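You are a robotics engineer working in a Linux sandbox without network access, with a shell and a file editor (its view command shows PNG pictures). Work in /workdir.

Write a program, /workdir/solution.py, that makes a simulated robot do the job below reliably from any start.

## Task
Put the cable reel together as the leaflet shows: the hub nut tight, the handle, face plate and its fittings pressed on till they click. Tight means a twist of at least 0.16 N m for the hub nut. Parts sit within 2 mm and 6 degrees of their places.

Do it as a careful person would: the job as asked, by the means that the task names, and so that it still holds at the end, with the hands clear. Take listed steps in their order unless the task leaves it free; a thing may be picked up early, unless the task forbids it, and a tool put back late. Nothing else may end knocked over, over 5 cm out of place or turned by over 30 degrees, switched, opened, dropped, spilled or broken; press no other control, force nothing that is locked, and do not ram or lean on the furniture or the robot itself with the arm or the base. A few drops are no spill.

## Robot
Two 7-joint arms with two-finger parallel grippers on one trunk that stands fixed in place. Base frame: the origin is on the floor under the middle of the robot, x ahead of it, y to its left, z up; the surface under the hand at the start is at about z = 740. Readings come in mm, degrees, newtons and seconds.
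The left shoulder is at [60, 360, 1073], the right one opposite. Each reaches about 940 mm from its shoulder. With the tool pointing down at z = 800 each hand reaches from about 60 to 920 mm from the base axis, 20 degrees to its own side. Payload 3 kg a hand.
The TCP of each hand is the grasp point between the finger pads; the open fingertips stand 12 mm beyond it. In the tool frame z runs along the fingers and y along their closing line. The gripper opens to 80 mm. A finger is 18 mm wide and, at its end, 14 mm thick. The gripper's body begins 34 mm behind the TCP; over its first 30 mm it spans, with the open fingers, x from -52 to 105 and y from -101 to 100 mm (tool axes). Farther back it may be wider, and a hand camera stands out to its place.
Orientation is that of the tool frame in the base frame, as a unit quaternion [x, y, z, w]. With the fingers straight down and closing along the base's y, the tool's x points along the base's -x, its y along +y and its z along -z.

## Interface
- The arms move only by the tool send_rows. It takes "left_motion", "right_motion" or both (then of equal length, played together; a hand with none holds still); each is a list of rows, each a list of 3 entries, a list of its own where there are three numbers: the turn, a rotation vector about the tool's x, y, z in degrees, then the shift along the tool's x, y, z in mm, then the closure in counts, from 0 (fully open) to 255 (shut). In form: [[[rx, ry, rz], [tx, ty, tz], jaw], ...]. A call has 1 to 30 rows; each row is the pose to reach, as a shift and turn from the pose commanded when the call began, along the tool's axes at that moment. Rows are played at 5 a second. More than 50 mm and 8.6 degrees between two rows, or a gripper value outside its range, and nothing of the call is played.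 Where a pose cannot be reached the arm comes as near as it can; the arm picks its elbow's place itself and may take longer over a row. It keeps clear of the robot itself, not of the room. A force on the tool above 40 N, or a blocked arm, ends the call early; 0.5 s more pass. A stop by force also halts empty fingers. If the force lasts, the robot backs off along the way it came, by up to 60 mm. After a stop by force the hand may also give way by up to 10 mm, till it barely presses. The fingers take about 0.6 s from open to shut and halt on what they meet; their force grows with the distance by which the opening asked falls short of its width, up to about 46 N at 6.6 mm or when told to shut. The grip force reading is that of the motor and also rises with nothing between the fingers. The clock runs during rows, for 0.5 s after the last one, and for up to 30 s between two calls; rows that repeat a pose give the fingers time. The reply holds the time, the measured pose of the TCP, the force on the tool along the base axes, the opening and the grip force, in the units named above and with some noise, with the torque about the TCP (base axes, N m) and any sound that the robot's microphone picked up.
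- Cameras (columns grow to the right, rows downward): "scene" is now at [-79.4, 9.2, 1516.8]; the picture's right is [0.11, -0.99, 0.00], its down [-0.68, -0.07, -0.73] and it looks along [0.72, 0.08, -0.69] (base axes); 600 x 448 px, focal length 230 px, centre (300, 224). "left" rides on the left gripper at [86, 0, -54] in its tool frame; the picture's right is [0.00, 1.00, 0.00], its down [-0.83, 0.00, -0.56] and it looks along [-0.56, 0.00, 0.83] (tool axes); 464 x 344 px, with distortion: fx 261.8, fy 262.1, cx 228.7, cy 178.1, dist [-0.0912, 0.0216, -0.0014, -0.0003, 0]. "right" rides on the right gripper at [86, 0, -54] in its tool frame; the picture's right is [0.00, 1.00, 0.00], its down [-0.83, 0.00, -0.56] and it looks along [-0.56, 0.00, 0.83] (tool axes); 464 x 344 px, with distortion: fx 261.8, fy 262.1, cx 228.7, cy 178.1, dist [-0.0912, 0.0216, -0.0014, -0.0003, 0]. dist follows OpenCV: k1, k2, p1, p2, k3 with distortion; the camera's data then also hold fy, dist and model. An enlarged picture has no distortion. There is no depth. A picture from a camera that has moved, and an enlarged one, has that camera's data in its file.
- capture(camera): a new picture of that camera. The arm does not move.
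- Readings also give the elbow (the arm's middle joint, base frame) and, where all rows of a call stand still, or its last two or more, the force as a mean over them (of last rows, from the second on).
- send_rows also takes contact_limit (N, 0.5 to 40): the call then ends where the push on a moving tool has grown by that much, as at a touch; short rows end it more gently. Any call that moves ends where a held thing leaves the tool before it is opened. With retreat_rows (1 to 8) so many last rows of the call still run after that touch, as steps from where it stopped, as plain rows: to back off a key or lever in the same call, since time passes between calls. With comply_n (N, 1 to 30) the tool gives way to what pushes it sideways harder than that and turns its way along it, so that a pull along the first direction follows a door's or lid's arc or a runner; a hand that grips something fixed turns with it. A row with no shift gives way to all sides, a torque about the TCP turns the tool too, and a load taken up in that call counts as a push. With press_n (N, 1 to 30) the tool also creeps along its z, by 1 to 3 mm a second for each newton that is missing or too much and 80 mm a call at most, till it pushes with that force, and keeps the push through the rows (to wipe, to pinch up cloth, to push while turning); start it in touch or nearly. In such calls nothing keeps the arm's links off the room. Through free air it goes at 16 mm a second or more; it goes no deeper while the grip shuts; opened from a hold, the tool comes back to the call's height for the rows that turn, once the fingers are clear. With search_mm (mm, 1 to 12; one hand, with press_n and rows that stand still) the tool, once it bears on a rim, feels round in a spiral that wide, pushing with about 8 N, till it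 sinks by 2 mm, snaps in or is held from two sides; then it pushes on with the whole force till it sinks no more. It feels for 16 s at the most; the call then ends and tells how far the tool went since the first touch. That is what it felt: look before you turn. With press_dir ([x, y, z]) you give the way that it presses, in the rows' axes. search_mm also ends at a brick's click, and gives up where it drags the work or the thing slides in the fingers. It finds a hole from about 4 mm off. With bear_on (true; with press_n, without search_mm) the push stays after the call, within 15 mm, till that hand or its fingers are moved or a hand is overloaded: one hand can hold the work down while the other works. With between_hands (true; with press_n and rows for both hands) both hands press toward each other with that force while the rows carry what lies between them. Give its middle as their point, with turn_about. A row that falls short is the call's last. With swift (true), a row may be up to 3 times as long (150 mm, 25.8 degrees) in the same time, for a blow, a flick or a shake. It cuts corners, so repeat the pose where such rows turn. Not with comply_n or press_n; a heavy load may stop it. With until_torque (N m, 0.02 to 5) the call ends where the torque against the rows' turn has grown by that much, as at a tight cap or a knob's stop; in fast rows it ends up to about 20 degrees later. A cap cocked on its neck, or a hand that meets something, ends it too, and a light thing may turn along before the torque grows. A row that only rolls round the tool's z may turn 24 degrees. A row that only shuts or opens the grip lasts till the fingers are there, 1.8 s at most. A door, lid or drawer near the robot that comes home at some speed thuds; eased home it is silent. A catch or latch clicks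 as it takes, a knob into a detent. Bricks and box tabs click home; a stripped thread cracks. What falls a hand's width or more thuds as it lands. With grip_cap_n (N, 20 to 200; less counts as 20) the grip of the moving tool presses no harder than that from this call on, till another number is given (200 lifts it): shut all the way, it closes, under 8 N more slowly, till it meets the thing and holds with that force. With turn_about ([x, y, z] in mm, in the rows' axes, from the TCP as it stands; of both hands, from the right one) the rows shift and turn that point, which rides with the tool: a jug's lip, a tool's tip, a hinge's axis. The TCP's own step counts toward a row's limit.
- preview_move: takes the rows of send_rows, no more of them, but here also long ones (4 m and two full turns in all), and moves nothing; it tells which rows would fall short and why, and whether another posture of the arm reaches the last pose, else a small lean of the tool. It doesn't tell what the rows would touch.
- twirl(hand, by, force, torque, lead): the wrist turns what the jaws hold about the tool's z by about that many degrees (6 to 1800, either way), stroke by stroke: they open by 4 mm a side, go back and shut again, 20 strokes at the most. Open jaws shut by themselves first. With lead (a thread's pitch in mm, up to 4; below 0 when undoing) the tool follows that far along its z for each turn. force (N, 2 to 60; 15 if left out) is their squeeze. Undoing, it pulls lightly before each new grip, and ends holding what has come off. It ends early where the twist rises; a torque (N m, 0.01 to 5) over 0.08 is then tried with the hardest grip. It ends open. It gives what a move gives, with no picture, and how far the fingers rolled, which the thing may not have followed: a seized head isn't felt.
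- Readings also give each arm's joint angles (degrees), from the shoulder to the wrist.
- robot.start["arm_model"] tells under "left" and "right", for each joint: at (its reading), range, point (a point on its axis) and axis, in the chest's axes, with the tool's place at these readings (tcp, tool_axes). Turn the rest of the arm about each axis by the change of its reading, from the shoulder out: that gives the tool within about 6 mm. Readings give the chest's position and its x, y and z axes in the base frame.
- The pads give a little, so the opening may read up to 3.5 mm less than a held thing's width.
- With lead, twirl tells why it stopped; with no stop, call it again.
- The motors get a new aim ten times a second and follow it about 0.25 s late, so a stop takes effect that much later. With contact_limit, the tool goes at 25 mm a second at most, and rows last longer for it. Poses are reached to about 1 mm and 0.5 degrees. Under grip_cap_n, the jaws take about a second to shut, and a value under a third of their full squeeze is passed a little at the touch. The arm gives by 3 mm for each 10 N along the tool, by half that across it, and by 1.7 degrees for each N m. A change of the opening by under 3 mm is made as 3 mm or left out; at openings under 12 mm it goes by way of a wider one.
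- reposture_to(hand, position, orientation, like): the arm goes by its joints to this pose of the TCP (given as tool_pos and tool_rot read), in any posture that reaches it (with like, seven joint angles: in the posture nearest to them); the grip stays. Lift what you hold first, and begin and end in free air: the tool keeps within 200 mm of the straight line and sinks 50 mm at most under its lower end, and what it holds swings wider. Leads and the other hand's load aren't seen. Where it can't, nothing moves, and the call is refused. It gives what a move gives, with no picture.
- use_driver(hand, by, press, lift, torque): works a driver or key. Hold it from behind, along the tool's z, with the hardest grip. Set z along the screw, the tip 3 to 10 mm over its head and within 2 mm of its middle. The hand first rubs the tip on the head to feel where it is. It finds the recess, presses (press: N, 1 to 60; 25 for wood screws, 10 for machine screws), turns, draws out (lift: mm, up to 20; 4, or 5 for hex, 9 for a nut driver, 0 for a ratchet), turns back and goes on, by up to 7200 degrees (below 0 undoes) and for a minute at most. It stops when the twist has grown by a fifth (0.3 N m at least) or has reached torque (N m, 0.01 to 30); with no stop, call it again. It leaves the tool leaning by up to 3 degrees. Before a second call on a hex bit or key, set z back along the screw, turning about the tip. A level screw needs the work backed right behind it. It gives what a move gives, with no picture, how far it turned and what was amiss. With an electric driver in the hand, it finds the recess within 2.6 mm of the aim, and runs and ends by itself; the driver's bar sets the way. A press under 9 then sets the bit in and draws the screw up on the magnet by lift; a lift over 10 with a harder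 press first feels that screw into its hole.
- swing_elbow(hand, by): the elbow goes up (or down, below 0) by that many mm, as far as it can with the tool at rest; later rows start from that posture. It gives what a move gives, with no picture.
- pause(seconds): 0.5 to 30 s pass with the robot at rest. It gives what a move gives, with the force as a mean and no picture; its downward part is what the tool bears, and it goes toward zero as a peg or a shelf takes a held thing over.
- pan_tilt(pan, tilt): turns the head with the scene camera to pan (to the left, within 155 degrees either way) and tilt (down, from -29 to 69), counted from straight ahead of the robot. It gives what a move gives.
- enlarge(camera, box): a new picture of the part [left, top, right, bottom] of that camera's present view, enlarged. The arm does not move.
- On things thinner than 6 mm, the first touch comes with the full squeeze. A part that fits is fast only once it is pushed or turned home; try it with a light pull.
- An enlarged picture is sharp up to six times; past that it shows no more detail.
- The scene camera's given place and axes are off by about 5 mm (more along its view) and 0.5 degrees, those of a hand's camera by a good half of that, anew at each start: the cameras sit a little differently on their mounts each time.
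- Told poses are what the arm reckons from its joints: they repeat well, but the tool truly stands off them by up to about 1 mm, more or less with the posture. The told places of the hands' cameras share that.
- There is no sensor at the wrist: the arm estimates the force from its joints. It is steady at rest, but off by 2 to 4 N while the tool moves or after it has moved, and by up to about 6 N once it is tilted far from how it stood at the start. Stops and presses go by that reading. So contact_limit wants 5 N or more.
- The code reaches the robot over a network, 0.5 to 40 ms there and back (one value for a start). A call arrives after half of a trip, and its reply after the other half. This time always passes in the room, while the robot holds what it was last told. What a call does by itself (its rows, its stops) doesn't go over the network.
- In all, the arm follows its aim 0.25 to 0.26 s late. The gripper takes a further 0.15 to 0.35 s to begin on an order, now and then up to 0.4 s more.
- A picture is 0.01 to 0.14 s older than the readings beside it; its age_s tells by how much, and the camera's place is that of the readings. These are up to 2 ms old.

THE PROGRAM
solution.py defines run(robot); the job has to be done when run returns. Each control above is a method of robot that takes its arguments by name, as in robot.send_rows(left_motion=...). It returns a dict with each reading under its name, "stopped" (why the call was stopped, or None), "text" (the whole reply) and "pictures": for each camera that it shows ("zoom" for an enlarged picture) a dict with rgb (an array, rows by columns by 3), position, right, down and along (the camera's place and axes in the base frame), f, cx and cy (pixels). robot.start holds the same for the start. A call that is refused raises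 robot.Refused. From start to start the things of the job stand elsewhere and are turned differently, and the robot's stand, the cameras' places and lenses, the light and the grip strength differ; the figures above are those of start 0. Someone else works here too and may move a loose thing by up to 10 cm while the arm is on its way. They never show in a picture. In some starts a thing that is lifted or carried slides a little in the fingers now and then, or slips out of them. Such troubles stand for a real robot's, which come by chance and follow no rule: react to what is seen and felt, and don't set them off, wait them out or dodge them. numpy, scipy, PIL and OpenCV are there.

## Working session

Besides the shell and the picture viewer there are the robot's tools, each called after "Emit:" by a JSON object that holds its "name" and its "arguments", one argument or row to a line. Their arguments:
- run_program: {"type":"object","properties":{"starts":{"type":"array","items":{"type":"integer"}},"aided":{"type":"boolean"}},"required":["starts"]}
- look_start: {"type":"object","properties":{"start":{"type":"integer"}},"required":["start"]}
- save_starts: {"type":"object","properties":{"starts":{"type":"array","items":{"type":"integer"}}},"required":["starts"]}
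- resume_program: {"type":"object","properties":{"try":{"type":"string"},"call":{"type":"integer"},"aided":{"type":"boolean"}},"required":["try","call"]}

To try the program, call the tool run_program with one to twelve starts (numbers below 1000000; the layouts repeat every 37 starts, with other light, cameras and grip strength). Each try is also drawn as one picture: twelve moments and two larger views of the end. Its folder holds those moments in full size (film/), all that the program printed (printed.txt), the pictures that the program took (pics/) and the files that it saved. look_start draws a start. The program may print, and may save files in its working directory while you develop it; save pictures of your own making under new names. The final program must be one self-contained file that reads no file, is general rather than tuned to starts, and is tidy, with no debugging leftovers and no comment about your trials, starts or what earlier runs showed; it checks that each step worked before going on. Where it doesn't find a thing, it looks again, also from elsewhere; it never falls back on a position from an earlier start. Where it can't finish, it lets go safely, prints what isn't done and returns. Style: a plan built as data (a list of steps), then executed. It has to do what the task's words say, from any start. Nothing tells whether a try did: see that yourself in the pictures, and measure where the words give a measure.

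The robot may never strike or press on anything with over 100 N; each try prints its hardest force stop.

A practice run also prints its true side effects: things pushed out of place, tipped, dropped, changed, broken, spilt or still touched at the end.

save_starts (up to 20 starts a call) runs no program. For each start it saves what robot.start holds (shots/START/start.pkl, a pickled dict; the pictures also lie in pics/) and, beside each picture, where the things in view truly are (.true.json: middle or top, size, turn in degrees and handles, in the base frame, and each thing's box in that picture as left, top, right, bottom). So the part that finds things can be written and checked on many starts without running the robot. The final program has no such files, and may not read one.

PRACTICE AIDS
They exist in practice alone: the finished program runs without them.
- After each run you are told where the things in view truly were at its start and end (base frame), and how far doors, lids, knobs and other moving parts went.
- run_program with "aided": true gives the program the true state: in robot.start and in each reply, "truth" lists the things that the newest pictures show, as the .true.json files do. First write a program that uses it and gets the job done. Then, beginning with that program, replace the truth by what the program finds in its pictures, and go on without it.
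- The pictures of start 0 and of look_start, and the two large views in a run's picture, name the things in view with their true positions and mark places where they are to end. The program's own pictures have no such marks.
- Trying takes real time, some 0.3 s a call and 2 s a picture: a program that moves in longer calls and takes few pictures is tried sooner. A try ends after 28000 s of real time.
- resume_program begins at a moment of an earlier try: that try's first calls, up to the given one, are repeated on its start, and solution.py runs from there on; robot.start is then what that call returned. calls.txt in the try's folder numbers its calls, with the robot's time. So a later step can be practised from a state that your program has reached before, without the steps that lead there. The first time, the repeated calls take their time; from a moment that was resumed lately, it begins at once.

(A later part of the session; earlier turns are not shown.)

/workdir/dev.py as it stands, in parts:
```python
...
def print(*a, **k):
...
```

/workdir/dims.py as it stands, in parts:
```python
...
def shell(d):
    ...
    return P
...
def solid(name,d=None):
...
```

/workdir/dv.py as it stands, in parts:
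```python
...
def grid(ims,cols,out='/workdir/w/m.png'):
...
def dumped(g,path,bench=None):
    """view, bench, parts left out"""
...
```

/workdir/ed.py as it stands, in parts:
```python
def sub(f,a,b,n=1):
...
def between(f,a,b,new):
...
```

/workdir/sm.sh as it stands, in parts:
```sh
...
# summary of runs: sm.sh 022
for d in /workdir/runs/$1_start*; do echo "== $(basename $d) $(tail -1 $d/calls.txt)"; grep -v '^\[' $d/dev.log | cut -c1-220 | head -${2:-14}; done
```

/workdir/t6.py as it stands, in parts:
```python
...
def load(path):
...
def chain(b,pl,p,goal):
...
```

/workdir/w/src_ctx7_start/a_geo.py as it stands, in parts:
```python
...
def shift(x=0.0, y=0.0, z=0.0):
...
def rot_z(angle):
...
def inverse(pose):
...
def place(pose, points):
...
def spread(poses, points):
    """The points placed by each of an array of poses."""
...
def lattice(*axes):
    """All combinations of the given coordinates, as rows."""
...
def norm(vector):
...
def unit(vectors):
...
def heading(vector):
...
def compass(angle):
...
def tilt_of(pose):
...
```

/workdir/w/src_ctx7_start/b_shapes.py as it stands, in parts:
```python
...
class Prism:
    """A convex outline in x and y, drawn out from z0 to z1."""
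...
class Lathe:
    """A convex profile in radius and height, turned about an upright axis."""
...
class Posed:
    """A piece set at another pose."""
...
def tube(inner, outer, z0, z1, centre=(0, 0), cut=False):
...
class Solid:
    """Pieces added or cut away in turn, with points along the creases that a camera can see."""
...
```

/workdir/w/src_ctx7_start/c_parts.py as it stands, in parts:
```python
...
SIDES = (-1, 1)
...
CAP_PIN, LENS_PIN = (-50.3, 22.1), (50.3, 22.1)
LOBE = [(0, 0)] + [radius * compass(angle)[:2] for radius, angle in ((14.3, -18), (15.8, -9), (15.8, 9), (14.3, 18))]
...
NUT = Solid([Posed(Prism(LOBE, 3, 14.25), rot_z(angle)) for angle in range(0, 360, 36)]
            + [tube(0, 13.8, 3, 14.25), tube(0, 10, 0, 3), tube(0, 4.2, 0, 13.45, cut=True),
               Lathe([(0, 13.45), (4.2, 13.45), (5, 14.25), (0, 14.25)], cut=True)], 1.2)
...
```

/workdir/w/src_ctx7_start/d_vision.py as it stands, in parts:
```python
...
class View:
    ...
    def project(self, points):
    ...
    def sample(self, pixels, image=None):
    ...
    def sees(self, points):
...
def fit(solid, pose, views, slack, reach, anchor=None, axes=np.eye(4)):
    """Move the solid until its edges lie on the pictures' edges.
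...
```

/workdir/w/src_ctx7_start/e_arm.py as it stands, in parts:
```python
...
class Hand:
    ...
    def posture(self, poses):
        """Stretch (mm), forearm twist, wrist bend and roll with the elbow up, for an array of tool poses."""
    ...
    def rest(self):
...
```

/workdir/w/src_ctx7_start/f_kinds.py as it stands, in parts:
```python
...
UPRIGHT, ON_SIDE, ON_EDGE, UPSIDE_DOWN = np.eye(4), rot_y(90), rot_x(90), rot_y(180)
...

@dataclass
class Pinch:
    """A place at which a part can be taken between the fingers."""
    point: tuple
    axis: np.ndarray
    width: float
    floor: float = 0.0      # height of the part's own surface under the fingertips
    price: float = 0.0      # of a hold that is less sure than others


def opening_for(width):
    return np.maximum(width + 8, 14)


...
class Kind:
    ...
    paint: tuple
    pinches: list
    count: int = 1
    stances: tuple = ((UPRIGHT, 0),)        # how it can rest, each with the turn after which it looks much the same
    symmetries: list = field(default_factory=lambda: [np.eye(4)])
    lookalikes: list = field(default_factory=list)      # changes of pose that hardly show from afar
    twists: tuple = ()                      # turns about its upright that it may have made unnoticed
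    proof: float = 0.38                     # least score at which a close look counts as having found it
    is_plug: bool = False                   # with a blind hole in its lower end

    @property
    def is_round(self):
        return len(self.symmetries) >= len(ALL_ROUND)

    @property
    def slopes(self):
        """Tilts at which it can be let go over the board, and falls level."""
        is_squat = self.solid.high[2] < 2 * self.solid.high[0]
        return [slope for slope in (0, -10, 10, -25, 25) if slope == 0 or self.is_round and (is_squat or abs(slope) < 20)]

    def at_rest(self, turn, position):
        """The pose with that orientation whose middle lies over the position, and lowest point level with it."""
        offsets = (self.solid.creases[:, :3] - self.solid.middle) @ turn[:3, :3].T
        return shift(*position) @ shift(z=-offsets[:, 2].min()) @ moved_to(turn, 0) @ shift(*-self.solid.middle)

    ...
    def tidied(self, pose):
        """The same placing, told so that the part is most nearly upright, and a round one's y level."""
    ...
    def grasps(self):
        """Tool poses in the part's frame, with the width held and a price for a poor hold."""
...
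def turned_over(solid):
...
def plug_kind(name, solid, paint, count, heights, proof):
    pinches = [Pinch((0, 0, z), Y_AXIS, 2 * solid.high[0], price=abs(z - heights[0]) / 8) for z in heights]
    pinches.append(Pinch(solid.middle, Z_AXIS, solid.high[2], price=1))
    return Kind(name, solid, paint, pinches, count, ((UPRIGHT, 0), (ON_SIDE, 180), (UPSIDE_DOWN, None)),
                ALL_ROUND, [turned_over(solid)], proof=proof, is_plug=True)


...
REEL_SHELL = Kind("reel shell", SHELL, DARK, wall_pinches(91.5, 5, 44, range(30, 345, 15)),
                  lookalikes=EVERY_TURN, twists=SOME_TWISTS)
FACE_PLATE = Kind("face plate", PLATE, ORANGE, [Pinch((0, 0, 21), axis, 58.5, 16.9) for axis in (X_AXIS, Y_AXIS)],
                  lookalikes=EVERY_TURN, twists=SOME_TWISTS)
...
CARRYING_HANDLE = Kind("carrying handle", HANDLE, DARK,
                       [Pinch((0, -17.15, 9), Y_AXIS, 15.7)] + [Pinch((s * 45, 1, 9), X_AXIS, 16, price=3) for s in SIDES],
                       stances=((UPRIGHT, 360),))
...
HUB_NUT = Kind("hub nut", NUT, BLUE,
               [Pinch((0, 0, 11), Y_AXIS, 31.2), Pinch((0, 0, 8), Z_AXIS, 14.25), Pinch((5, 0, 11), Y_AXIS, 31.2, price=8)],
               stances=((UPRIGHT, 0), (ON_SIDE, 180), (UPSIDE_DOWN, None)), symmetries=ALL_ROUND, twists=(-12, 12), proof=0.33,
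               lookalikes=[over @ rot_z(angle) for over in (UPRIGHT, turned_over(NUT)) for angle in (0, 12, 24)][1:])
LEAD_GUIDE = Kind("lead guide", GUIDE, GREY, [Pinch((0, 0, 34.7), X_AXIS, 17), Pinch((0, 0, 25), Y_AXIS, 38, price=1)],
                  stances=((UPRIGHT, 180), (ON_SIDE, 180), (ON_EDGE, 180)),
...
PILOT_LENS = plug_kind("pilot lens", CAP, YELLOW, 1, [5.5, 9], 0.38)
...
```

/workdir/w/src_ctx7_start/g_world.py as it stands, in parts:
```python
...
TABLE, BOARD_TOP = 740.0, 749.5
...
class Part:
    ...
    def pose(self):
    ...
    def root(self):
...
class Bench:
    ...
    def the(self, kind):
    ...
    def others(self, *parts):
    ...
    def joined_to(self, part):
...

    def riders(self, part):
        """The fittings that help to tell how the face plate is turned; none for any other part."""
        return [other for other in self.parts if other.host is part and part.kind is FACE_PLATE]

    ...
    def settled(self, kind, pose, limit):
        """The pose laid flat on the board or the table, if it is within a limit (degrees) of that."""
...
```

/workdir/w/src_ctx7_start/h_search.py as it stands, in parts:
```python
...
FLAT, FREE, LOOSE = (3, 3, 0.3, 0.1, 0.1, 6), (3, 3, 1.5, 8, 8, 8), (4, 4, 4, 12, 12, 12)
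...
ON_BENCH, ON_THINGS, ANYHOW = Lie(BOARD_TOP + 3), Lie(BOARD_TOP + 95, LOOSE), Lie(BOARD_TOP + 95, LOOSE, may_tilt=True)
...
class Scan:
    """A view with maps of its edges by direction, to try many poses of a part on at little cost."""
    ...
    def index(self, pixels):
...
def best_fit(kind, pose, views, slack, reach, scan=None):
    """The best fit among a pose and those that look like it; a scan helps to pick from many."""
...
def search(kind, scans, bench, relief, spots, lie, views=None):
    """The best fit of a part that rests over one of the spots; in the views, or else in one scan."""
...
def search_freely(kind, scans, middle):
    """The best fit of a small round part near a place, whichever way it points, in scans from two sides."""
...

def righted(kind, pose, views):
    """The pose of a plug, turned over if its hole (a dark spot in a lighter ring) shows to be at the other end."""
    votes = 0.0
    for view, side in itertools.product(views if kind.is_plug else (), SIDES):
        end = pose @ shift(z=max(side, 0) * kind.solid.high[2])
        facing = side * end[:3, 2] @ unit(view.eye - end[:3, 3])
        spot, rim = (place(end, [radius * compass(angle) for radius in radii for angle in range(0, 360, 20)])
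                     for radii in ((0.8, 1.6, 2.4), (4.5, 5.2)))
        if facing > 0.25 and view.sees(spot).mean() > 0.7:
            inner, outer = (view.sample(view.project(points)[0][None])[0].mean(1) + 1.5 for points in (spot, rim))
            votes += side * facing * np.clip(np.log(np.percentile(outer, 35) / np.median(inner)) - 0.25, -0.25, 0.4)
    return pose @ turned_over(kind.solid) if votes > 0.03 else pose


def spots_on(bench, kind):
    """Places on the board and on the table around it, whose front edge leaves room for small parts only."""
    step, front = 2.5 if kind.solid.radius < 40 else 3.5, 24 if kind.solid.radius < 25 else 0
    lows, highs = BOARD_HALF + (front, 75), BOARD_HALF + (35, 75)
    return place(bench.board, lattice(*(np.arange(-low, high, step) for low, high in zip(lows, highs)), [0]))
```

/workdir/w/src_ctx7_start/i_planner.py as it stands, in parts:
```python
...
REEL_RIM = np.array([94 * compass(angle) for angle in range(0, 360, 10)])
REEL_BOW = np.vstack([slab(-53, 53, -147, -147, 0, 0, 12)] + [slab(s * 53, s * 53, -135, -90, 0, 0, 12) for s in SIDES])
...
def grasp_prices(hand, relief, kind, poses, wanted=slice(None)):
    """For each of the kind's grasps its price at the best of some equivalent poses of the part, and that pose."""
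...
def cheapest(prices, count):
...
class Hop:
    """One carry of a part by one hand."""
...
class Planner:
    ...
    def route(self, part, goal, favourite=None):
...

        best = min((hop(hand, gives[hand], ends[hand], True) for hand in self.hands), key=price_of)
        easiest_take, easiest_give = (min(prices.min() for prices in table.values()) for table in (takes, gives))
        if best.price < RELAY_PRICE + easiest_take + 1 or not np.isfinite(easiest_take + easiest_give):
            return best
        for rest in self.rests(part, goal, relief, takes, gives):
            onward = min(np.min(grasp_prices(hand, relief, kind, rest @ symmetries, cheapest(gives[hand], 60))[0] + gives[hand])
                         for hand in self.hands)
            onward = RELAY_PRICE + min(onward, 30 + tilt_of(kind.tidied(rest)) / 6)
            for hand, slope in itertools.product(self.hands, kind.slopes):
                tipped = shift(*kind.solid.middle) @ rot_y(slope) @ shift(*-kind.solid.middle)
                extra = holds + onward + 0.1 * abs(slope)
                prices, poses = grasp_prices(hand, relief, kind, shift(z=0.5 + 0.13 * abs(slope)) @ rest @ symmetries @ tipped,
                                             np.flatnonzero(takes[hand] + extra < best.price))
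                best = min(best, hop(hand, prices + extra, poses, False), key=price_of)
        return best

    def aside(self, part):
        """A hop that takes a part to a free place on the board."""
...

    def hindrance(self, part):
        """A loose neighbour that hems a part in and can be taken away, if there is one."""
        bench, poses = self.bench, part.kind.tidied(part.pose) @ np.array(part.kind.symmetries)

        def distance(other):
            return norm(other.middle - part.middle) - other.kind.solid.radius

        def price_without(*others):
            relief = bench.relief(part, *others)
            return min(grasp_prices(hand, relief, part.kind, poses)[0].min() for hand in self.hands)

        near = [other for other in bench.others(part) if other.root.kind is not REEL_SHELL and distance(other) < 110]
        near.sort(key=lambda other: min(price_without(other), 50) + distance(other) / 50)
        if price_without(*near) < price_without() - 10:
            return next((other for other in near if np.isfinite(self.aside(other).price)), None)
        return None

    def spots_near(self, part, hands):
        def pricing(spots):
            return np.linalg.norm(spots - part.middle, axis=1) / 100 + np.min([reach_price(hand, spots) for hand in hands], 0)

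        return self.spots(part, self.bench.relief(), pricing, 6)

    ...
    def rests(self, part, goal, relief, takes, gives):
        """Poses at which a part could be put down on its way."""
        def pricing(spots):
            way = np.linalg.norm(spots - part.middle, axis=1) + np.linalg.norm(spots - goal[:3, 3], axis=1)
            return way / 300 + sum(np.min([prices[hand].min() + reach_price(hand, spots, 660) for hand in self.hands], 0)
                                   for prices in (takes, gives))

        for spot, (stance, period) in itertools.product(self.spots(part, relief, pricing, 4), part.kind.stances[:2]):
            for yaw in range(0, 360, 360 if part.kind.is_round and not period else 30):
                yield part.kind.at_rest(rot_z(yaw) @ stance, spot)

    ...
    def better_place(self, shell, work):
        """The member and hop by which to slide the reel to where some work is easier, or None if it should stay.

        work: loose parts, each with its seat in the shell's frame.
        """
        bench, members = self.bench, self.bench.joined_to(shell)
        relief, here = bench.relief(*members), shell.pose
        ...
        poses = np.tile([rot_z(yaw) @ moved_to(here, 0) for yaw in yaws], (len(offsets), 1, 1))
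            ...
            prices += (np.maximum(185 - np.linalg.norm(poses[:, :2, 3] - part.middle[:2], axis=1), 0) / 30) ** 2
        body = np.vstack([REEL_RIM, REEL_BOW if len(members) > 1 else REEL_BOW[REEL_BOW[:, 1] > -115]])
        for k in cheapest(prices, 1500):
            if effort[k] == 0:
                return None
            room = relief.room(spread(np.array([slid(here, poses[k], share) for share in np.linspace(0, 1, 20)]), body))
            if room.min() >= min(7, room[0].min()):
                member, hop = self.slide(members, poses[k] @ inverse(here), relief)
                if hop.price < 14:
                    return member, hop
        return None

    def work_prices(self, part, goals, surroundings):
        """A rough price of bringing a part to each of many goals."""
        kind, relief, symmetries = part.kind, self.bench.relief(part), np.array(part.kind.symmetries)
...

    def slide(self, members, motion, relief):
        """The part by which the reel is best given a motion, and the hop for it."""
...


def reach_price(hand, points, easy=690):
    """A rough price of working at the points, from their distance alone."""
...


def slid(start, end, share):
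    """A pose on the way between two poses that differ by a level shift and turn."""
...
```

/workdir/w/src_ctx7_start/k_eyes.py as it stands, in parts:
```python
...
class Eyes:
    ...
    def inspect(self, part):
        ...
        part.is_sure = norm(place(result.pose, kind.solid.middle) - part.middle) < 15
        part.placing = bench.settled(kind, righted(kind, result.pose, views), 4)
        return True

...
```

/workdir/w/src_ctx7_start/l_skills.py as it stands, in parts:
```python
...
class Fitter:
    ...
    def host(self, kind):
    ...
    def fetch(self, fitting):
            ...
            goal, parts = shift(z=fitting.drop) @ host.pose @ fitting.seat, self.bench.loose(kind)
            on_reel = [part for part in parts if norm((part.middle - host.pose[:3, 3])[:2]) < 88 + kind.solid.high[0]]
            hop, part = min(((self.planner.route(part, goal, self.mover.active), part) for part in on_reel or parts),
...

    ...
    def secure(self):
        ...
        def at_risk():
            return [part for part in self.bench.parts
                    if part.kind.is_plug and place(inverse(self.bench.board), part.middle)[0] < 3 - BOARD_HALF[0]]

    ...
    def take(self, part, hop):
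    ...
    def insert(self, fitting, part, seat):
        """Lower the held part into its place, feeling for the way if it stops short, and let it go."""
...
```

```bash
cd /workdir && cat ed.py && cat > w/e1.py <<'EOF'
import sys; sys.path.insert(0,'/workdir')
from ed import *
P='src/i_planner.py'
between(P,'    def hindrance(self, part):','    def spots_near(self','''    def take_price(self, part, *without):
        """The price of the easiest way to take a part, if some others were away."""
        relief, poses = self.bench.relief(part, *without), part.kind.tidied(part.pose) @ np.array(part.kind.symmetries)
        return min((grasp_prices(hand, relief, part.kind, poses)[0] + part.kind.grasps[2]).min() for hand in self.hands)

    def hindrance(self, part):
        """A loose neighbour that hems a part in and can be taken away, if there is one."""
        def distance(other):
            return norm(other.middle - part.middle) - other.kind.solid.radius

        near = [other for other in self.bench.others(part) if other.root.kind is not REEL_SHELL and distance(other) < 110]
        near.sort(key=lambda other: min(self.take_price(part, other), 50) + distance(other) / 50)
        if self.take_price(part, *near) < self.take_price(part) - 10:
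            return next((other for other in near if np.isfinite(self.aside(other).price)), None)
        return None

    def hems_in(self, shell, pose, parts):
        """Whether the reel, if it stood at a pose, would make one of the parts much harder to take."""
        members, here = self.bench.joined_to(shell), shell.placing
        near = [part for part in parts if norm((part.middle - pose[:3, 3])[:2]) < 210 + part.kind.solid.radius]
        shell.placing = pose
        answer = any(self.take_price(part) > self.take_price(part, *members) + 6 for part in near)
        shell.placing = here
        return answer

''')
sub(P,'''        body = np.vstack([REEL_RIM, REEL_BOW if len(members) > 1 else REEL_BOW[REEL_BOW[:, 1] > -115]])
        for k in cheapest(prices, 1500):
            if effort[k] == 0:
                return None
            room = relief.room(spread(np.array([slid(here, poses[k], share) for share in np.linspace(0, 1, 20)]), body))
            if room.min() >= min(7, room[0].min()):
                member, hop = self.slide(members, poses[k] @ inverse(here), relief)
                if hop.price < 14:
                    return member, hop
        return None
''','''        body = np.vstack([REEL_RIM, REEL_BOW if len(members) > 1 else REEL_BOW[REEL_BOW[:, 1] > -115]])
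        beside, holds, struck = [part for part, _ in work if not bench.is_on_reel(part)], self.holds_on(members), []
        for k in cheapest(prices, 1500):
            room = relief.room(spread(np.array([slid(here, poses[k], share) for share in np.linspace(0, 1, 20)]), body))
            if room.min() < min(7, room[0].min()) or any(norm(poses[k, :3, 3] - centre) < 1 for centre in struck):
                continue
            member, hop = self.slide(holds, poses[k] @ inverse(here), relief)
            if effort[k] == 0 or hop.price < 14:
                if not self.hems_in(shell, poses[k], beside):
                    return (member, hop) if effort[k] else None
                struck.append(poses[k, :3, 3])
        return None
''')
between(P,'    def slide(self, members, motion, relief):','def reach_price','''    def holds_on(self, members):
        """The parts by which the reel can be slid, each with a hand and the prices of its grasps."""
        return [(member, hand, member.kind.grasps[2] + grasp_prices(hand, self.bench.relief(member), member.kind, member.pose[None])[0])
                for member in members if member.kind in (REEL_SHELL, CARRYING_HANDLE) for hand in self.hands]

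    def slide(self, holds, motion, relief):
        """The part by which the reel is best given a motion, and the hop for it."""
        options = []
        for member, hand, takes in holds:
            (grasps, widths, _), start, end = member.kind.grasps, member.pose, motion @ member.pose
            prices = takes + grasp_prices(hand, relief, member.kind, end[None], cheapest(takes, 300))[0]
            rolls = [hand.sign * hand.posture(pose @ grasps)[3] for pose in (start, end)]
            prices[abs(rolls[1] - rolls[0] - heading(motion[:3, 0])) > 90] = np.inf
            k = prices.argmin()
            options.append((member, Hop(prices[k], hand, grasps[k], widths[k], start, end)))
        return min(options, key=lambda option: option[1].price)


''')
sub(P,'itertools.product(self.hands, kind.slopes)','itertools.product(self.hands, kind.slopes(rest))')
sub(P,'part.kind.stances[:2])','part.kind.stances)')
sub('src/g_world.py','''    def riders(self, part):''','''    def is_on_reel(self, part):
        """Whether a loose part lies in, on or against the reel."""
        return norm((part.middle - self.the(REEL_SHELL).middle)[:2]) < 88 + part.kind.solid.high[0]

    def riders(self, part):''')
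K='src/f_kinds.py'
between(K,'    @property\n    def slopes(self):','    def at_rest(self','''    def slopes(self, rest):
        """Tilts at which it can be let go over the board, and falls level into a way of resting."""
        tipping = np.degrees(np.arctan2(2 * self.solid.high[0], self.solid.high[2]))
        limit = 0.7 * (tipping if abs(rest[2, 2]) > 0.5 else 90 - tipping) * self.is_round
        return [slope for slope in (0, -10, 10, -25, 25) if abs(slope) <= limit]

''')
sub(K,'''def opening_for(width):''','''@dataclass
class Mark:
    """What tells a round part's lower end: there an inner ring is lower in some tone than an outer one."""
    inner: tuple            # radii
    outer: tuple
    tone: object            # of colours


BLIND_HOLE = Mark((0.8, 1.6, 2.4), (4.5, 5.2), lambda rgb: rgb.mean(1) + 1.5)
BARE_COLLAR = Mark((6.5, 7.5), (12, 13), lambda rgb: (rgb[:, 2] + 4) / (rgb[:, 0] + 4))


def opening_for(width):''')
sub(K,'''    is_plug: bool = False                   # with a blind hole in its lower end
''','''    mark: Mark = None
''')
sub(K,'proof=proof, is_plug=True)','proof=proof, mark=BLIND_HOLE)')
sub(K,'''twists=(-12, 12), proof=0.33,
''','''twists=(-12, 12),
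               proof=0.33, mark=BARE_COLLAR,
''')
H='src/h_search.py'
between(H,'def righted(kind, pose, views):','def spots_on','''def righted(kind, pose, views):
    """The pose, turned over if the mark of the part's lower end shows at the other one."""
    votes, mark = 0.0, kind.mark
    for view, side in itertools.product(views if mark else (), SIDES):
        end = pose @ shift(z=max(side, 0) * kind.solid.high[2])
        facing = side * end[:3, 2] @ unit(view.eye - end[:3, 3])
        rings = [place(end, [radius * compass(angle) for radius in radii for angle in range(0, 360, 20)])
                 for radii in (mark.inner, mark.outer)]
        if facing > 0.25 and view.sees(rings[0]).mean() > 0.7:
            inner, outer = (mark.tone(view.sample(view.project(points)[0][None])[0]) for points in rings)
            votes += side * facing * np.clip(np.log(np.percentile(outer, 35) / np.median(inner)) - 0.25, -0.25, 0.4)
    return pose @ turned_over(kind.solid) if votes > 0.03 else pose


''')
L='src/l_skills.py'
sub(L,'if part.kind.is_plug and place','if part.kind.mark is BLIND_HOLE and place')
sub(L,'on_reel = [part for part in parts if norm((part.middle - host.pose[:3, 3])[:2]) < 88 + kind.solid.high[0]]','on_reel = [part for part in parts if self.bench.is_on_reel(part)]')
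EOF
python w/e1.py; grep -n "is_plug" src/*.py; grep -n "middle" src/b_shapes.py | head; python t8.py
```

```text
def sub(f,a,b,n=1):
    f=f if '/' in f or f=='dev.py' else 'src/'+f
    s=open(f).read(); assert s.count(a)>=1,(f,a); assert n==0 or s.count(a)==n,(f,a,s.count(a)); open(f,'w').write(s.replace(a,b))
def between(f,a,b,new):
    f=f if '/' in f or f=='dev.py' else 'src/'+f
    s=open(f).read(); i=s.index(a); j=s.index(b,i) if b else len(s); open(f,'w').write(s[:i]+new+s[j:])
118:        self.middle = (self.low + self.high) / 2
119:        self.radius = np.linalg.norm(self.creases[:, :3] - self.middle, axis=1).max()
171:        self.middle, self.members = solid.middle, [(solid, np.eye(4)), *riders]
   slide carrying handle 3.5861613418500835 [518.2  52.8]
('right 3.6 last True w 15.7 lean 0 0 endtilt 0 [518.2  52.8 766.8]', -4.026277194921688e-16) 1.2697806358337402 [1]
   slide carrying handle 3.1783555840843443 [757.4 223.8]
   slide carrying handle 3.1744945472751205 [717.4 263.8]
('left 3.2 last True w 16.0 lean 10 10 endtilt 0 [717.4 263.8 765.9]', 1.2037325102913205e-15) 0.5988152027130127 [2]
```

```bash
cd /workdir && python - <<'EOF'
from ed import *
sub('src/g_world.py','self.the(REEL_SHELL).middle)[:2])','self.the(REEL_SHELL).pose[:3, 3])[:2])')
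EOF
cat > t9.py <<'EOF'
from t6 import *
import os
# votes of the nut's mark in all dumped views of a nut
n=0
for path in sorted(glob.glob('runs/02[6-8]_*/d*_view.pkl')):
    d=pickle.load(open(path,'rb'))
    w=[p for p in d['parts'] if p[4]]
    if not w or w[0][0]!='hub nut': continue
    v,b,out,d=dv.dumped(g,path); p=out[0]
    r=fit(NUT,p.pose,[v],(3,3,3,3,3,10),3)
    if r.score<0.3: continue
    res=[]
    for side in SIDES:
        end=r.pose@shift(z=max(side,0)*14.25); facing=side*end[:3,2]@unit(v.eye-end[:3,3])
        rings=[place(end,[ra*compass(a) for ra in radii for a in range(0,360,20)]) for radii in (BARE_COLLAR.inner,BARE_COLLAR.outer)]
        if facing>.25 and v.sees(rings[0]).mean()>.7:
            i,o=(BARE_COLLAR.tone(v.sample(v.project(x)[0][None])[0]) for x in rings); res.append((side,round(facing,2),round(float(np.log(np.percentile(o,35)/np.median(i))),2)))
    n+=1
    if any(abs(x[2])>.1 or x[0]<0 for x in res): print(path[5:],f'{r.score:.2f}',res,'held' if w[0][3] else '')
print(n)
EOF
python t9.py | sed 's/np.float64//g'
```

```text
026_start15/d0197_view.pkl 0.58 [(1, (0.89), -0.16)] 
026_start18/d0214_view.pkl 0.52 [(1, (0.55), -0.33)] held
027_start53/d0386_view.pkl 0.60 [(-1, (0.95), 0.41)] 
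027_start53/d0395_view.pkl 0.55 [(-1, (0.99), 0.5)] held
027_start53/d0561_view.pkl 0.66 [(1, (0.63), -0.16)] 
028_start40/d0488_view.pkl 0.49 [(1, (0.52), 0.28)] 
028_start40/d0548_view.pkl 0.50 [(1, (0.52), 0.22)] 
028_start41/d0430_view.pkl 0.38 [(1, (0.79), -0.11)] 
028_start44/d0361_view.pkl 0.49 [(1, (0.81), 0.76)] 
028_start44/d0364_view.pkl 0.33 [(1, (0.83), 1.32)] 
028_start44/d0392_view.pkl 0.47 [(1, (0.93), 0.82)] 
028_start44/d0395_view.pkl 0.58 [(1, (0.61), -0.15)] 
028_start44/d0398_view.pkl 0.48 [(1, (0.83), 0.99)] 
028_start44/d0408_view.pkl 0.56 [(1, (0.53), -0.51)] held
028_start44/d0426_view.pkl 0.58 [(1, (0.99), 1.19)] 
028_start44/d0446_view.pkl 0.61 [(1, (0.82), 0.95)] 
028_start44/d0454_view.pkl 0.55 [(1, (0.52), -0.54)] held
028_start44/d0469_view.pkl 0.57 [(1, (0.99), 1.19)] 
028_start44/d0490_view.pkl 0.55 [(-1, (0.59), 0.15)] 
028_start44/d0534_view.pkl 0.49 [(1, (0.9), 1.48)] 
028_start44/d0726_view.pkl 0.55 [(1, (0.99), 1.1)] 
028_start44/d0745_view.pkl 0.60 [(-1, (1.0), 0.61)] 
028_start44/d0756_view.pkl 0.62 [(-1, (0.89), 0.74)] held
028_start44/d0796_view.pkl 0.58 [(1, (0.84), 1.02)] 
028_start44/d0822_view.pkl 0.50 [(1, (0.98), 1.09)] 
028_start44/d0882_view.pkl 0.46 [(1, (0.95), 1.11)] 
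028_start53/d0582_view.pkl 0.77 [(1, (0.9), -0.13)] 
028_start53/d0590_view.pkl 0.64 [(1, (0.63), -0.18)] held
131
```

```bash
cd /workdir && python - <<'EOF'
from ed import *
K='src/f_kinds.py'
sub(K,'''    tone: object            # of colours
''','''    tone: object            # of colours
    facing: float           # least cosine between the end's axis and a line of sight that shows it
''')
sub(K,'rgb.mean(1) + 1.5)','rgb.mean(1) + 1.5, 0.25)')
sub(K,'(rgb[:, 0] + 4))','(rgb[:, 0] + 4), 0.7)')
sub('src/h_search.py','if facing > 0.25 and','if facing > mark.facing and')
sub('src/k_eyes.py','''        part.placing = bench.settled(kind, righted(kind, result.pose, views), 4)
''','''        pose = righted(kind, result.pose, views)
        part.placing = bench.settled(kind, pose if pose is result.pose else fit(kind.solid, pose, views, LOOSE, 4).pose, 4)
''')
EOF
cat > t9.py <<'EOF'
from t6 import *
for a,b_ in (('0361','0364'),('0392','0395'),('0440','0443')):
    vs=[]
    for n in (a,b_):
        v,b,out,d=dv.dumped(g,f'runs/028_start44/d{n}_view.pkl'); vs.append(v)
    p=out[0]; kind=p.kind; scans=[Scan(v,135+17) for v in vs]; spots=p.middle+lattice(np.arange(-12,13,2),np.arange(-12,13,2),[0])
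    results=[search(kind,scans,b,b.relief(p),spots,ON_THINGS,vs),best_fit(kind,p.pose,vs,LOOSE,4,scans[0]),search_freely(kind,scans,p.middle)]
    r=max((fit(NUT,r.pose,vs,LOOSE,.8) for r in results),key=lambda r:r.score)
    pose=righted(kind,r.pose,vs); r2=fit(NUT,pose,vs,LOOSE,4)
    print(r.score,place(r.pose,NUT.middle),tilt_of(r.pose),'->',r2.score,place(r2.pose,NUT.middle),tilt_of(r2.pose))
EOF
python t9.py
```

```text
0.4239178975607256 [625.8 181.  752.6] 2.4743226280734913 -> 0.4033232526471114 [625.7 181.1 755.5] 177.84166887847334
0.4301727613934069 [626.  181.3 752.4] 0.626646059244459 -> 0.4150364352451512 [626.  181.3 755.4] 179.22802317573047
0.5344369474815491 [752.4 305.9 786.4] 1.835277675698898 -> 0.45703809886528496 [752.3 305.9 789.7] 179.22391280865438
```

```bash
cd /workdir && python - <<'EOF'
import cv2,pickle,numpy as np,dv
ims=[]
for f in ('028_start44/d0490','028_start44/d0408','028_start44/d0395','028_start44/d0319','028_start40/d0488','028_start44/d0726'):
    d=pickle.load(open(f'runs/{f}_view.pkl','rb')); im=cv2.imdecode(d['png'],1); ims.append((255*(im/255.)**.6).astype('uint8'))
dv.grid(ims,3)
EOF
```

```text
(no output)
```

View /workdir/w/m.png

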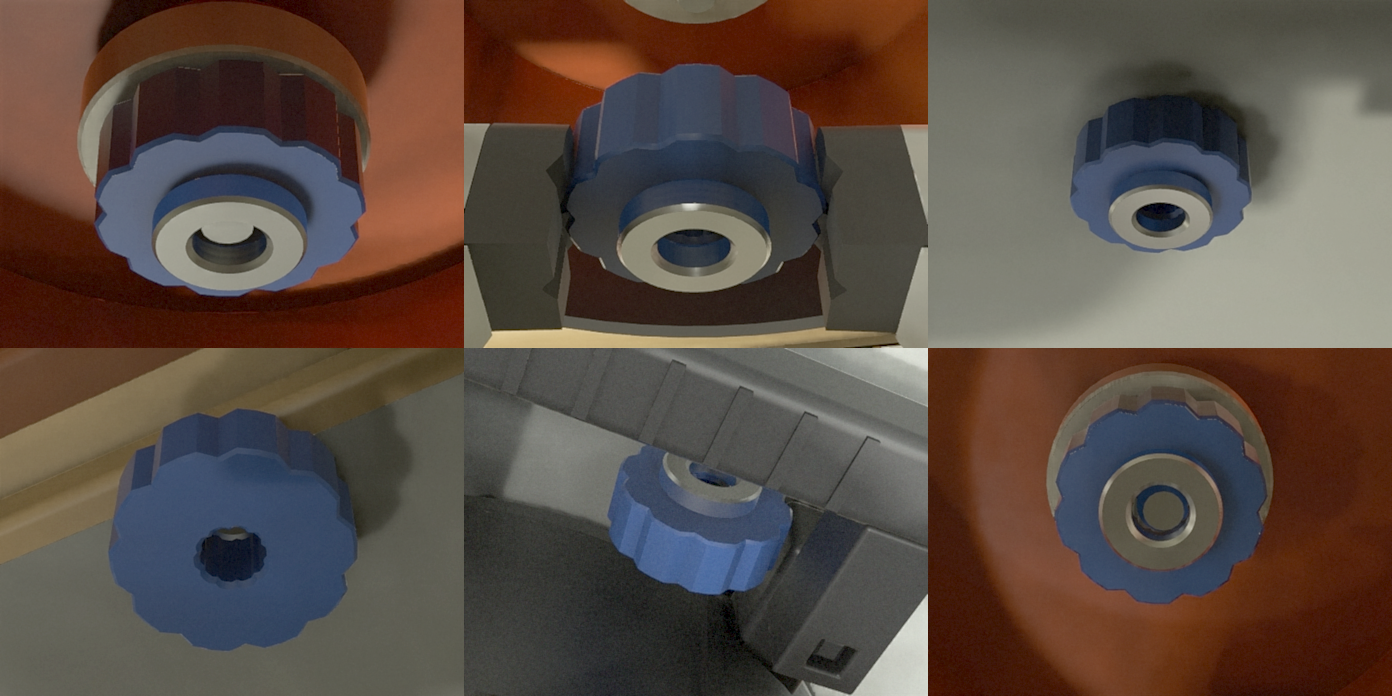

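```bash
cd /workdir && cat > t9.py <<'EOF'
from t6 import *
def nut(h,r,top=14.25,ch=True):
    return Solid([Posed(Prism(LOBE, h, top), rot_z(angle)) for angle in range(0, 360, 36)]
            + [tube(0, 13.8, h, top), tube(0, r, 0, h), tube(0, 4.2, 0, top-.8, cut=True),
               Lathe([(0, top-.8), (4.2, top-.8), (5, top), (0, top)], cut=True)]+([Lathe([(0,0),(5,0),(4.2,.8),(0,.8)],cut=True)] if ch else []), 1.2)
sets={'down':[],'up':[]}
for f in ('0490','0408','0395','0392','0726','0398','0446'):
    v,b,out,d=dv.dumped(g,f'runs/028_start44/d{f}_view.pkl'); p=out[0].pose
    if p[2,2]>0: p=p@shift(z=3)@turned_over(NUT)
    p=max((fit(NUT,p@rot_z(a)@shift(z=z),[v],(3,3,3,5,5,10),3) for a in (0,12,24) for z in (-5,0,5)),key=lambda r:r.score).pose
    sets['down'].append((v,p))
for path in sorted(glob.glob('runs/026_*/d*_view.pkl')):
    d=pickle.load(open(path,'rb')); w=[p for p in d['parts'] if p[4]]
    if w and w[0][0]=='hub nut':
        v,b,out,d=dv.dumped(g,path); r=fit(NUT,out[0].pose,[v],(3,3,3,3,3,10),3)
        if r.score>.4: sets['up'].append((v,r.pose))
print(len(sets['up']))
for h,r,top in ((3,10,14.25),(3,9,14.25),(4,9,14.25),(4.5,9,14.25),(4,9,14),(4,8.7,14),(4,9.3,14),(3.6,9,14),(4,9,13.6)):
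    s=nut(h,r,top); print(h,r,top,{k:round(float(np.mean([fit(s,p,[v],(3,3,3,3,3,10),1.5).score for v,p in x])),3) for k,x in sets.items()})
EOF
python t9.py
```

```text
18
3 10 14.25 {'down': 0.503, 'up': 0.561}
3 9 14.25 {'down': 0.603, 'up': 0.561}
4 9 14.25 {'down': 0.645, 'up': 0.6}
4.5 9 14.25 {'down': 0.637, 'up': 0.594}
4 9 14 {'down': 0.644, 'up': 0.602}
4 8.7 14 {'down': 0.652, 'up': 0.602}
4 9.3 14 {'down': 0.575, 'up': 0.602}
3.6 9 14 {'down': 0.636, 'up': 0.6}
4 9 13.6 {'down': 0.637, 'up': 0.593}
```

```bash
cd /workdir && python - <<'EOF'
from ed import *
between('src/c_parts.py','NUT = Solid','PLATE = Solid','''NUT = Solid([Posed(Prism(LOBE, 4, 14.25), rot_z(angle)) for angle in range(0, 360, 36)]
            + [tube(0, 13.8, 4, 14.25), tube(0, 8.8, 0, 4),
               Lathe([(0, 0), (5, 0), (4.2, 0.8), (4.2, 13.45), (5, 14.25), (0, 14.25)], cut=True)], 1.2)
''')
EOF
sed -n 1,125p src/b_shapes.py; sed -i 's/^for h,r,top in.*/for h,r,top in ((4,8.8,14.25),(0,0,0)):/; s/s=nut(h,r,top);/s=nut(h,r,top) if h else NUT;/' t9.py; python t9.py
```

```text
# ---------------------------------------------------------------- solids

def half_planes(corners):
    """Outward normals and offsets of the sides of a convex, counter-clockwise polygon."""
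    sides = unit(np.roll(corners, -1, 0) - corners)
    normals = np.c_[sides[:, 1], -sides[:, 0]]
    return normals, (normals * corners).sum(1)


def along(a, b, step):
    """Evenly spread points between a and b, each with the line's direction."""
    count = int(norm(b - a) / step + 0.937)
    share = (np.arange(count)[:, None] + 0.5) / max(count, 1)
    return np.c_[a + share * (b - a), np.tile(unit(b - a), (count, 1))]


class Prism:
    """A convex outline in x and y, drawn out from z0 to z1."""

    def __init__(self, corners, z0, z1, cut=False):
        self.corners, self.z0, self.z1, self.cut = np.array(corners, float), z0, z1, cut
        self.normals, self.offsets = half_planes(self.corners)

    def depth(self, points):
        sideways = (self.offsets[:, None] - self.normals @ points[:, :2].T).min(0)
        return np.minimum(sideways, np.minimum(points[:, 2] - self.z0, self.z1 - points[:, 2]))

    def edges(self, step):
        low, high = (np.c_[self.corners, np.full(len(self.corners), z)] for z in (self.z0, self.z1))
        ends = [*zip(low, np.roll(low, 1, 0)), *zip(high, np.roll(high, 1, 0)), *zip(low, high)]
        return np.vstack([along(a, b, step) for a, b in ends])

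    def contours(self, eye, step):
        return np.zeros((0, 6))


class Lathe:
    """A convex profile in radius and height, turned about an upright axis."""

    def __init__(self, profile, centre=(0, 0), cut=False):
        self.profile, self.centre, self.cut = np.array(profile, float), np.array(centre, float), cut
        normals, offsets = half_planes(self.profile)
        off_axis = (self.profile[:, 0] + np.roll(self.profile[:, 0], -1)) > 0
        self.normals, self.offsets = normals[off_axis], offsets[off_axis]
        self.sides = list(zip(self.profile[off_axis], np.roll(self.profile, -1, 0)[off_axis]))

    def depth(self, points):
        radius = np.hypot(points[:, 0] - self.centre[0], points[:, 1] - self.centre[1])
        return (self.offsets[:, None] - self.normals @ np.stack([radius, points[:, 2]])).min(0)

    def edges(self, step):
        rings = []
        for radius, z in self.profile[self.profile[:, 0] > 0]:
            turn = np.linspace(0, 2 * np.pi, max(16, int(2 * np.pi * radius / step)), endpoint=False)
            cos, sin, zero = np.cos(turn), np.sin(turn), np.zeros_like(turn)
            rings.append(np.c_[self.centre[0] + radius * cos, self.centre[1] + radius * sin, zero + z, -sin, cos, zero])
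        return np.vstack(rings)

    def contours(self, eye, step):
        """The lines at which the curved sides turn away from the eye."""
        lines, towards = [np.zeros((0, 6))], eye[:2] - self.centre
        for (a, b), (radial, axial), offset in zip(self.sides, self.normals, self.offsets):
            cosine = (offset - axial * eye[2]) / (radial * norm(towards) + 1e-9)
            if abs(radial) > 0.1 and abs(cosine) < 0.98 and not self.cut:
                for sign in (-1, 1):
                    out = compass(heading(towards) + sign * np.degrees(np.arccos(cosine)))
                    lines.append(along(*(np.r_[self.centre, z] + r * out for r, z in (a, b)), step))
        return np.vstack(lines)


class Posed:
    """A piece set at another pose."""

    def __init__(self, piece, pose):
        self.piece, self.pose, self.back, self.cut = piece, pose, inverse(pose), piece.cut

    def depth(self, points):
        return self.piece.depth(place(self.back, points))

    def edges(self, step):
        return place_lines(self.pose, self.piece.edges(step))

    def contours(self, eye, step):
        return place_lines(self.pose, self.piece.contours(place(self.back, eye), step))


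def block(x0, x1, y0, y1, z0, z1, cut=False):
    (x0, x1), (y0, y1) = sorted((x0, x1)), sorted((y0, y1))
    return Prism([(x0, y0), (x1, y0), (x1, y1), (x0, y1)], z0, z1, cut)


def square(x, y, side, z0, z1, cut=False):
    return block(x - side / 2, x + side / 2, y - side / 2, y + side / 2, z0, z1, cut)


def tube(inner, outer, z0, z1, centre=(0, 0), cut=False):
    return Lathe([(inner, z0), (outer, z0), (outer, z1), (inner, z1)], centre, cut)


def stud(radius, z0, z1, bevel, centre=(0, 0)):
    return Lathe([(0, z0), (radius, z0), (radius, z1 - bevel), (radius - bevel, z1), (0, z1)], centre)


class Solid:
    """Pieces added or cut away in turn, with points along the creases that a camera can see."""

    def __init__(self, pieces, step):
        self.pieces, self.step = pieces, step
        edges = np.vstack([piece.edges(step) for piece in pieces])
        across = unit(np.cross(edges[:, 3:], (0.31, 0.53, 0.79)))
        other = np.cross(edges[:, 3:], across)
        filled = np.mean([self.depth(edges[:, :3] + 0.2 * (np.cos(a) * across + np.sin(a) * other)) > 0
                          for a in np.linspace(0.01, 6.29, 32, endpoint=False)], 0)
        self.creases = edges[(abs(filled - 0.5) > 0.05) & (abs(filled - 0.5) < 0.45)]
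        self.low, self.high = self.creases[:, :3].min(0), self.creases[:, :3].max(0)
        self.middle = (self.low + self.high) / 2
        self.radius = np.linalg.norm(self.creases[:, :3] - self.middle, axis=1).max()

    def depth(self, points):
        """About how far inside the points lie; below zero outside."""
        depth = np.full(len(points), -1e3)
        for piece in self.pieces:
            depth = np.minimum(depth, -piece.depth(points)) if piece.cut else np.maximum(depth, piece.depth(points))
18
4 8.8 14.25 {'down': 0.668, 'up': 0.602}
0 0 0 {'down': 0.671, 'up': 0.634}
```

```bash
cd /workdir && python - <<'EOF'
s=open('t9.py').read()
s=s[:s.index('for h,r,top in')]+'''
def nut(cuts): return Solid([Posed(Prism(LOBE, 4, 14.25), rot_z(angle)) for angle in range(0, 360, 36)]+[tube(0, 13.8, 4, 14.25), tube(0, 8.8, 0, 4)]+cuts,1.2)
bot=Lathe([(0,0),(5,0),(4.2,.8),(0,.8)],cut=True)
for name,cuts in (('none',[]),('4.2',[tube(0,4.2,0,14.25,cut=True)]),('4.2b',[tube(0,4.2,.8,14.25,cut=True),bot]),('5',[tube(0,5,0,14.25,cut=True)]),('4.7',[tube(0,4.7,0,14.25,cut=True)]),('4.5',[tube(0,4.5,0,14.25,cut=True)])):
    s=nut(cuts); print(name,{k:np.round(np.mean([(lambda r:(100*r.score,r.points))(fit(s,p,[v],(3,3,3,3,3,10),1.5)) for v,p in x],0),1) for k,x in sets.items()})
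'''
open('t9.py','w').write(s)
EOF
python t9.py
```

```text
18
none {'down': array([ 67.1, 366.1]), 'up': array([ 63.4, 300.5])}
4.2 {'down': array([ 67. , 388.1]), 'up': array([ 63.5, 321.8])}
4.2b {'down': array([ 67.3, 436. ]), 'up': array([ 63.5, 322.1])}
5 {'down': array([ 65.8, 396.4]), 'up': array([ 60.5, 327.2])}
4.7 {'down': array([ 65. , 398.1]), 'up': array([ 60.9, 325.1])}
4.5 {'down': array([ 65.7, 390.3]), 'up': array([ 61.7, 323.9])}
```

```bash
cd /workdir && python - <<'EOF'
from ed import *
between('src/c_parts.py','NUT = Solid','PLATE = Solid','''NUT = Solid([Posed(Prism(LOBE, 4, 14.25), rot_z(angle)) for angle in range(0, 360, 36)]
            + [tube(0, 13.8, 4, 14.25), tube(0, 8.8, 0, 4), tube(0, 4.2, 0.8, 14.25, cut=True),
               Lathe([(0, 0), (5, 0), (4.2, 0.8), (0, 0.8)], cut=True)], 1.2)
''')
EOF
cat > t9.py <<'EOF'
from t7 import *
for name,seat,pose in (('nut',shift(z=40.5),UPSIDE_DOWN),('nut',shift(z=40.5),ON_SIDE)):
    b,pl=load(sorted(glob.glob('runs/027_start48/d*_view.pkl'))[8]); p=[q for q in b.parts if name in q.kind.name][0]; p.host=None
    p.placing=p.kind.at_rest(rot_z(30)@pose,(470,200,BOARD_TOP)); print(name); chain(b,pl,p,b.the(REEL_SHELL).pose@seat)
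b,pl=load('runs/028_start44/d0490_view.pkl'); p=b.the(HUB_NUT); p.host=None; chain(b,pl,p,b.the(REEL_SHELL).pose@shift(z=40.5))
b,pl=load(sorted(glob.glob('runs/027_start53/d081*_view.pkl'))[0]); p=b.the(PILOT_LENS); goal=b.the(FACE_PLATE).pose@shift(*LENS_PIN,17.5)
p.placing=PILOT_LENS.at_rest(UPSIDE_DOWN,(600,-50,BOARD_TOP)); chain(b,pl,p,goal)
EOF
python t9.py; python build.py dev.py inj.py
```

```text
nut
   hub nut left 55.3 last False w 31.2 lean 50 40 endtilt 90 [431.1 367.5 765.6] 1s
   hub nut left 11.3 last False w 31.2 lean 40 40 endtilt 10 [541.1 381.5 751.4] 1s
   hub nut left 2.1 last True w 31.2 lean 10 10 endtilt 0 [640.9  35.1 790.5] 0s
nut
   hub nut left 11.6 last False w 31.2 lean 50 30 endtilt 10 [491.1 321.5 751.4] 1s
   hub nut left 2.3 last True w 31.2 lean 10 10 endtilt 0 [640.9  35.1 790.5] 0s
   hub nut left 57.8 last False w 31.2 lean 29 50 endtilt 100 [594.  173.8 768.2] 1s
   hub nut right 52.5 last False w 14.25 lean 5 5 endtilt 90 [654.1  93.7 765.6] 1s
   hub nut left 13.1 last False w 31.2 lean 30 35 endtilt 25 [651.3  96.9 753.9] 1s
   hub nut left 1.5 last True w 31.2 lean 0 0 endtilt 0 [751.9 306.  790.4] 0s
   pilot lens right 67.5 last False w 16.0 lean 0 0 endtilt 180 [620.6 -40.4 761. ] 1s
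   pilot lens right 67.5 last False w 16.0 lean 0 0 endtilt 180 [620.6 -40.4 761. ] 1s
   pilot lens right 67.5 last False w 16.0 lean 0 0 endtilt 180 [620.6 -40.4 761. ] 1s
   pilot lens right 67.5 last False w 16.0 lean 0 0 endtilt 180 [620.6 -40.4 761. ] 1s
2515 lines
```

```bash
cd /workdir && python - <<'EOF'
from ed import *
sub('src/i_planner.py','30 + tilt_of(kind.tidied(rest)) / 6)','30 + tilt_of(kind.tidied(rest)) / 2)')
EOF
python t9.py; grep -n "min(pair\[0\].price" src/l_skills.py; python build.py dev.py inj.py
```

```text
nut
   hub nut left 85.3 last False w 31.2 lean 50 40 endtilt 90 [431.1 367.5 765.6] 1s
   hub nut left 11.3 last False w 31.2 lean 40 40 endtilt 10 [541.1 381.5 751.4] 1s
   hub nut left 2.1 last True w 31.2 lean 10 10 endtilt 0 [640.9  35.1 790.5] 0s
nut
   hub nut left 11.6 last False w 31.2 lean 50 30 endtilt 10 [491.1 321.5 751.4] 1s
   hub nut left 2.3 last True w 31.2 lean 10 10 endtilt 0 [640.9  35.1 790.5] 0s
   hub nut left 87.8 last False w 31.2 lean 29 50 endtilt 100 [594.  173.8 768.2] 1s
   hub nut right 82.5 last False w 14.25 lean 5 5 endtilt 90 [654.1  93.7 765.6] 1s
   hub nut left 13.1 last False w 31.2 lean 30 35 endtilt 25 [651.3  96.9 753.9] 1s
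   hub nut left 1.5 last True w 31.2 lean 0 0 endtilt 0 [751.9 306.  790.4] 0s
   pilot lens right 127.5 last False w 16.0 lean 0 0 endtilt 180 [620.6 -40.4 761. ] 1s
   pilot lens right 127.5 last False w 16.0 lean 0 0 endtilt 180 [620.6 -40.4 761. ] 1s
   pilot lens right 127.5 last False w 16.0 lean 0 0 endtilt 180 [620.6 -40.4 761. ] 1s
   pilot lens right 127.5 last False w 16.0 lean 0 0 endtilt 180 [620.6 -40.4 761. ] 1s
93:                            key=lambda pair: min(pair[0].price, 99) - 3 * pair[1].is_sure)
2515 lines
```

```bash
cd /workdir && python - <<'EOF'
from ed import *
sub('src/f_kinds.py','limit = 0.7 *','limit = 0.75 *')
sub('src/l_skills.py','min(pair[0].price, 99)','min(pair[0].price, 200)')
EOF
python t9.py | tail -4; grep -n "^PEG =\|^CAP =" -A1 src/c_parts.py; python build.py dev.py inj.py
```

```text
   hub nut left 1.5 last True w 31.2 lean 0 0 endtilt 0 [751.9 306.  790.4] 0s
   pilot lens left 86.4 last False w 16.0 lean 30 35 endtilt 115 [670.7 -85.3 763.6] 1s
   pilot lens right 11.9 last False w 16.0 lean 30 35 endtilt 25 [630.6 -28.  753.8] 1s
   pilot lens right 1.5 last True w 16.0 lean 0 0 endtilt 0 [538.4 192.1 813.8] 0s
42:CAP = Solid([stud(8, 0, 11, 1.2), *blind_hole(8)], 0.8)
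43:PEG = Solid([stud(7, 0, 24, 1.2), *blind_hole(12)], 0.8)
44-
2515 lines
```

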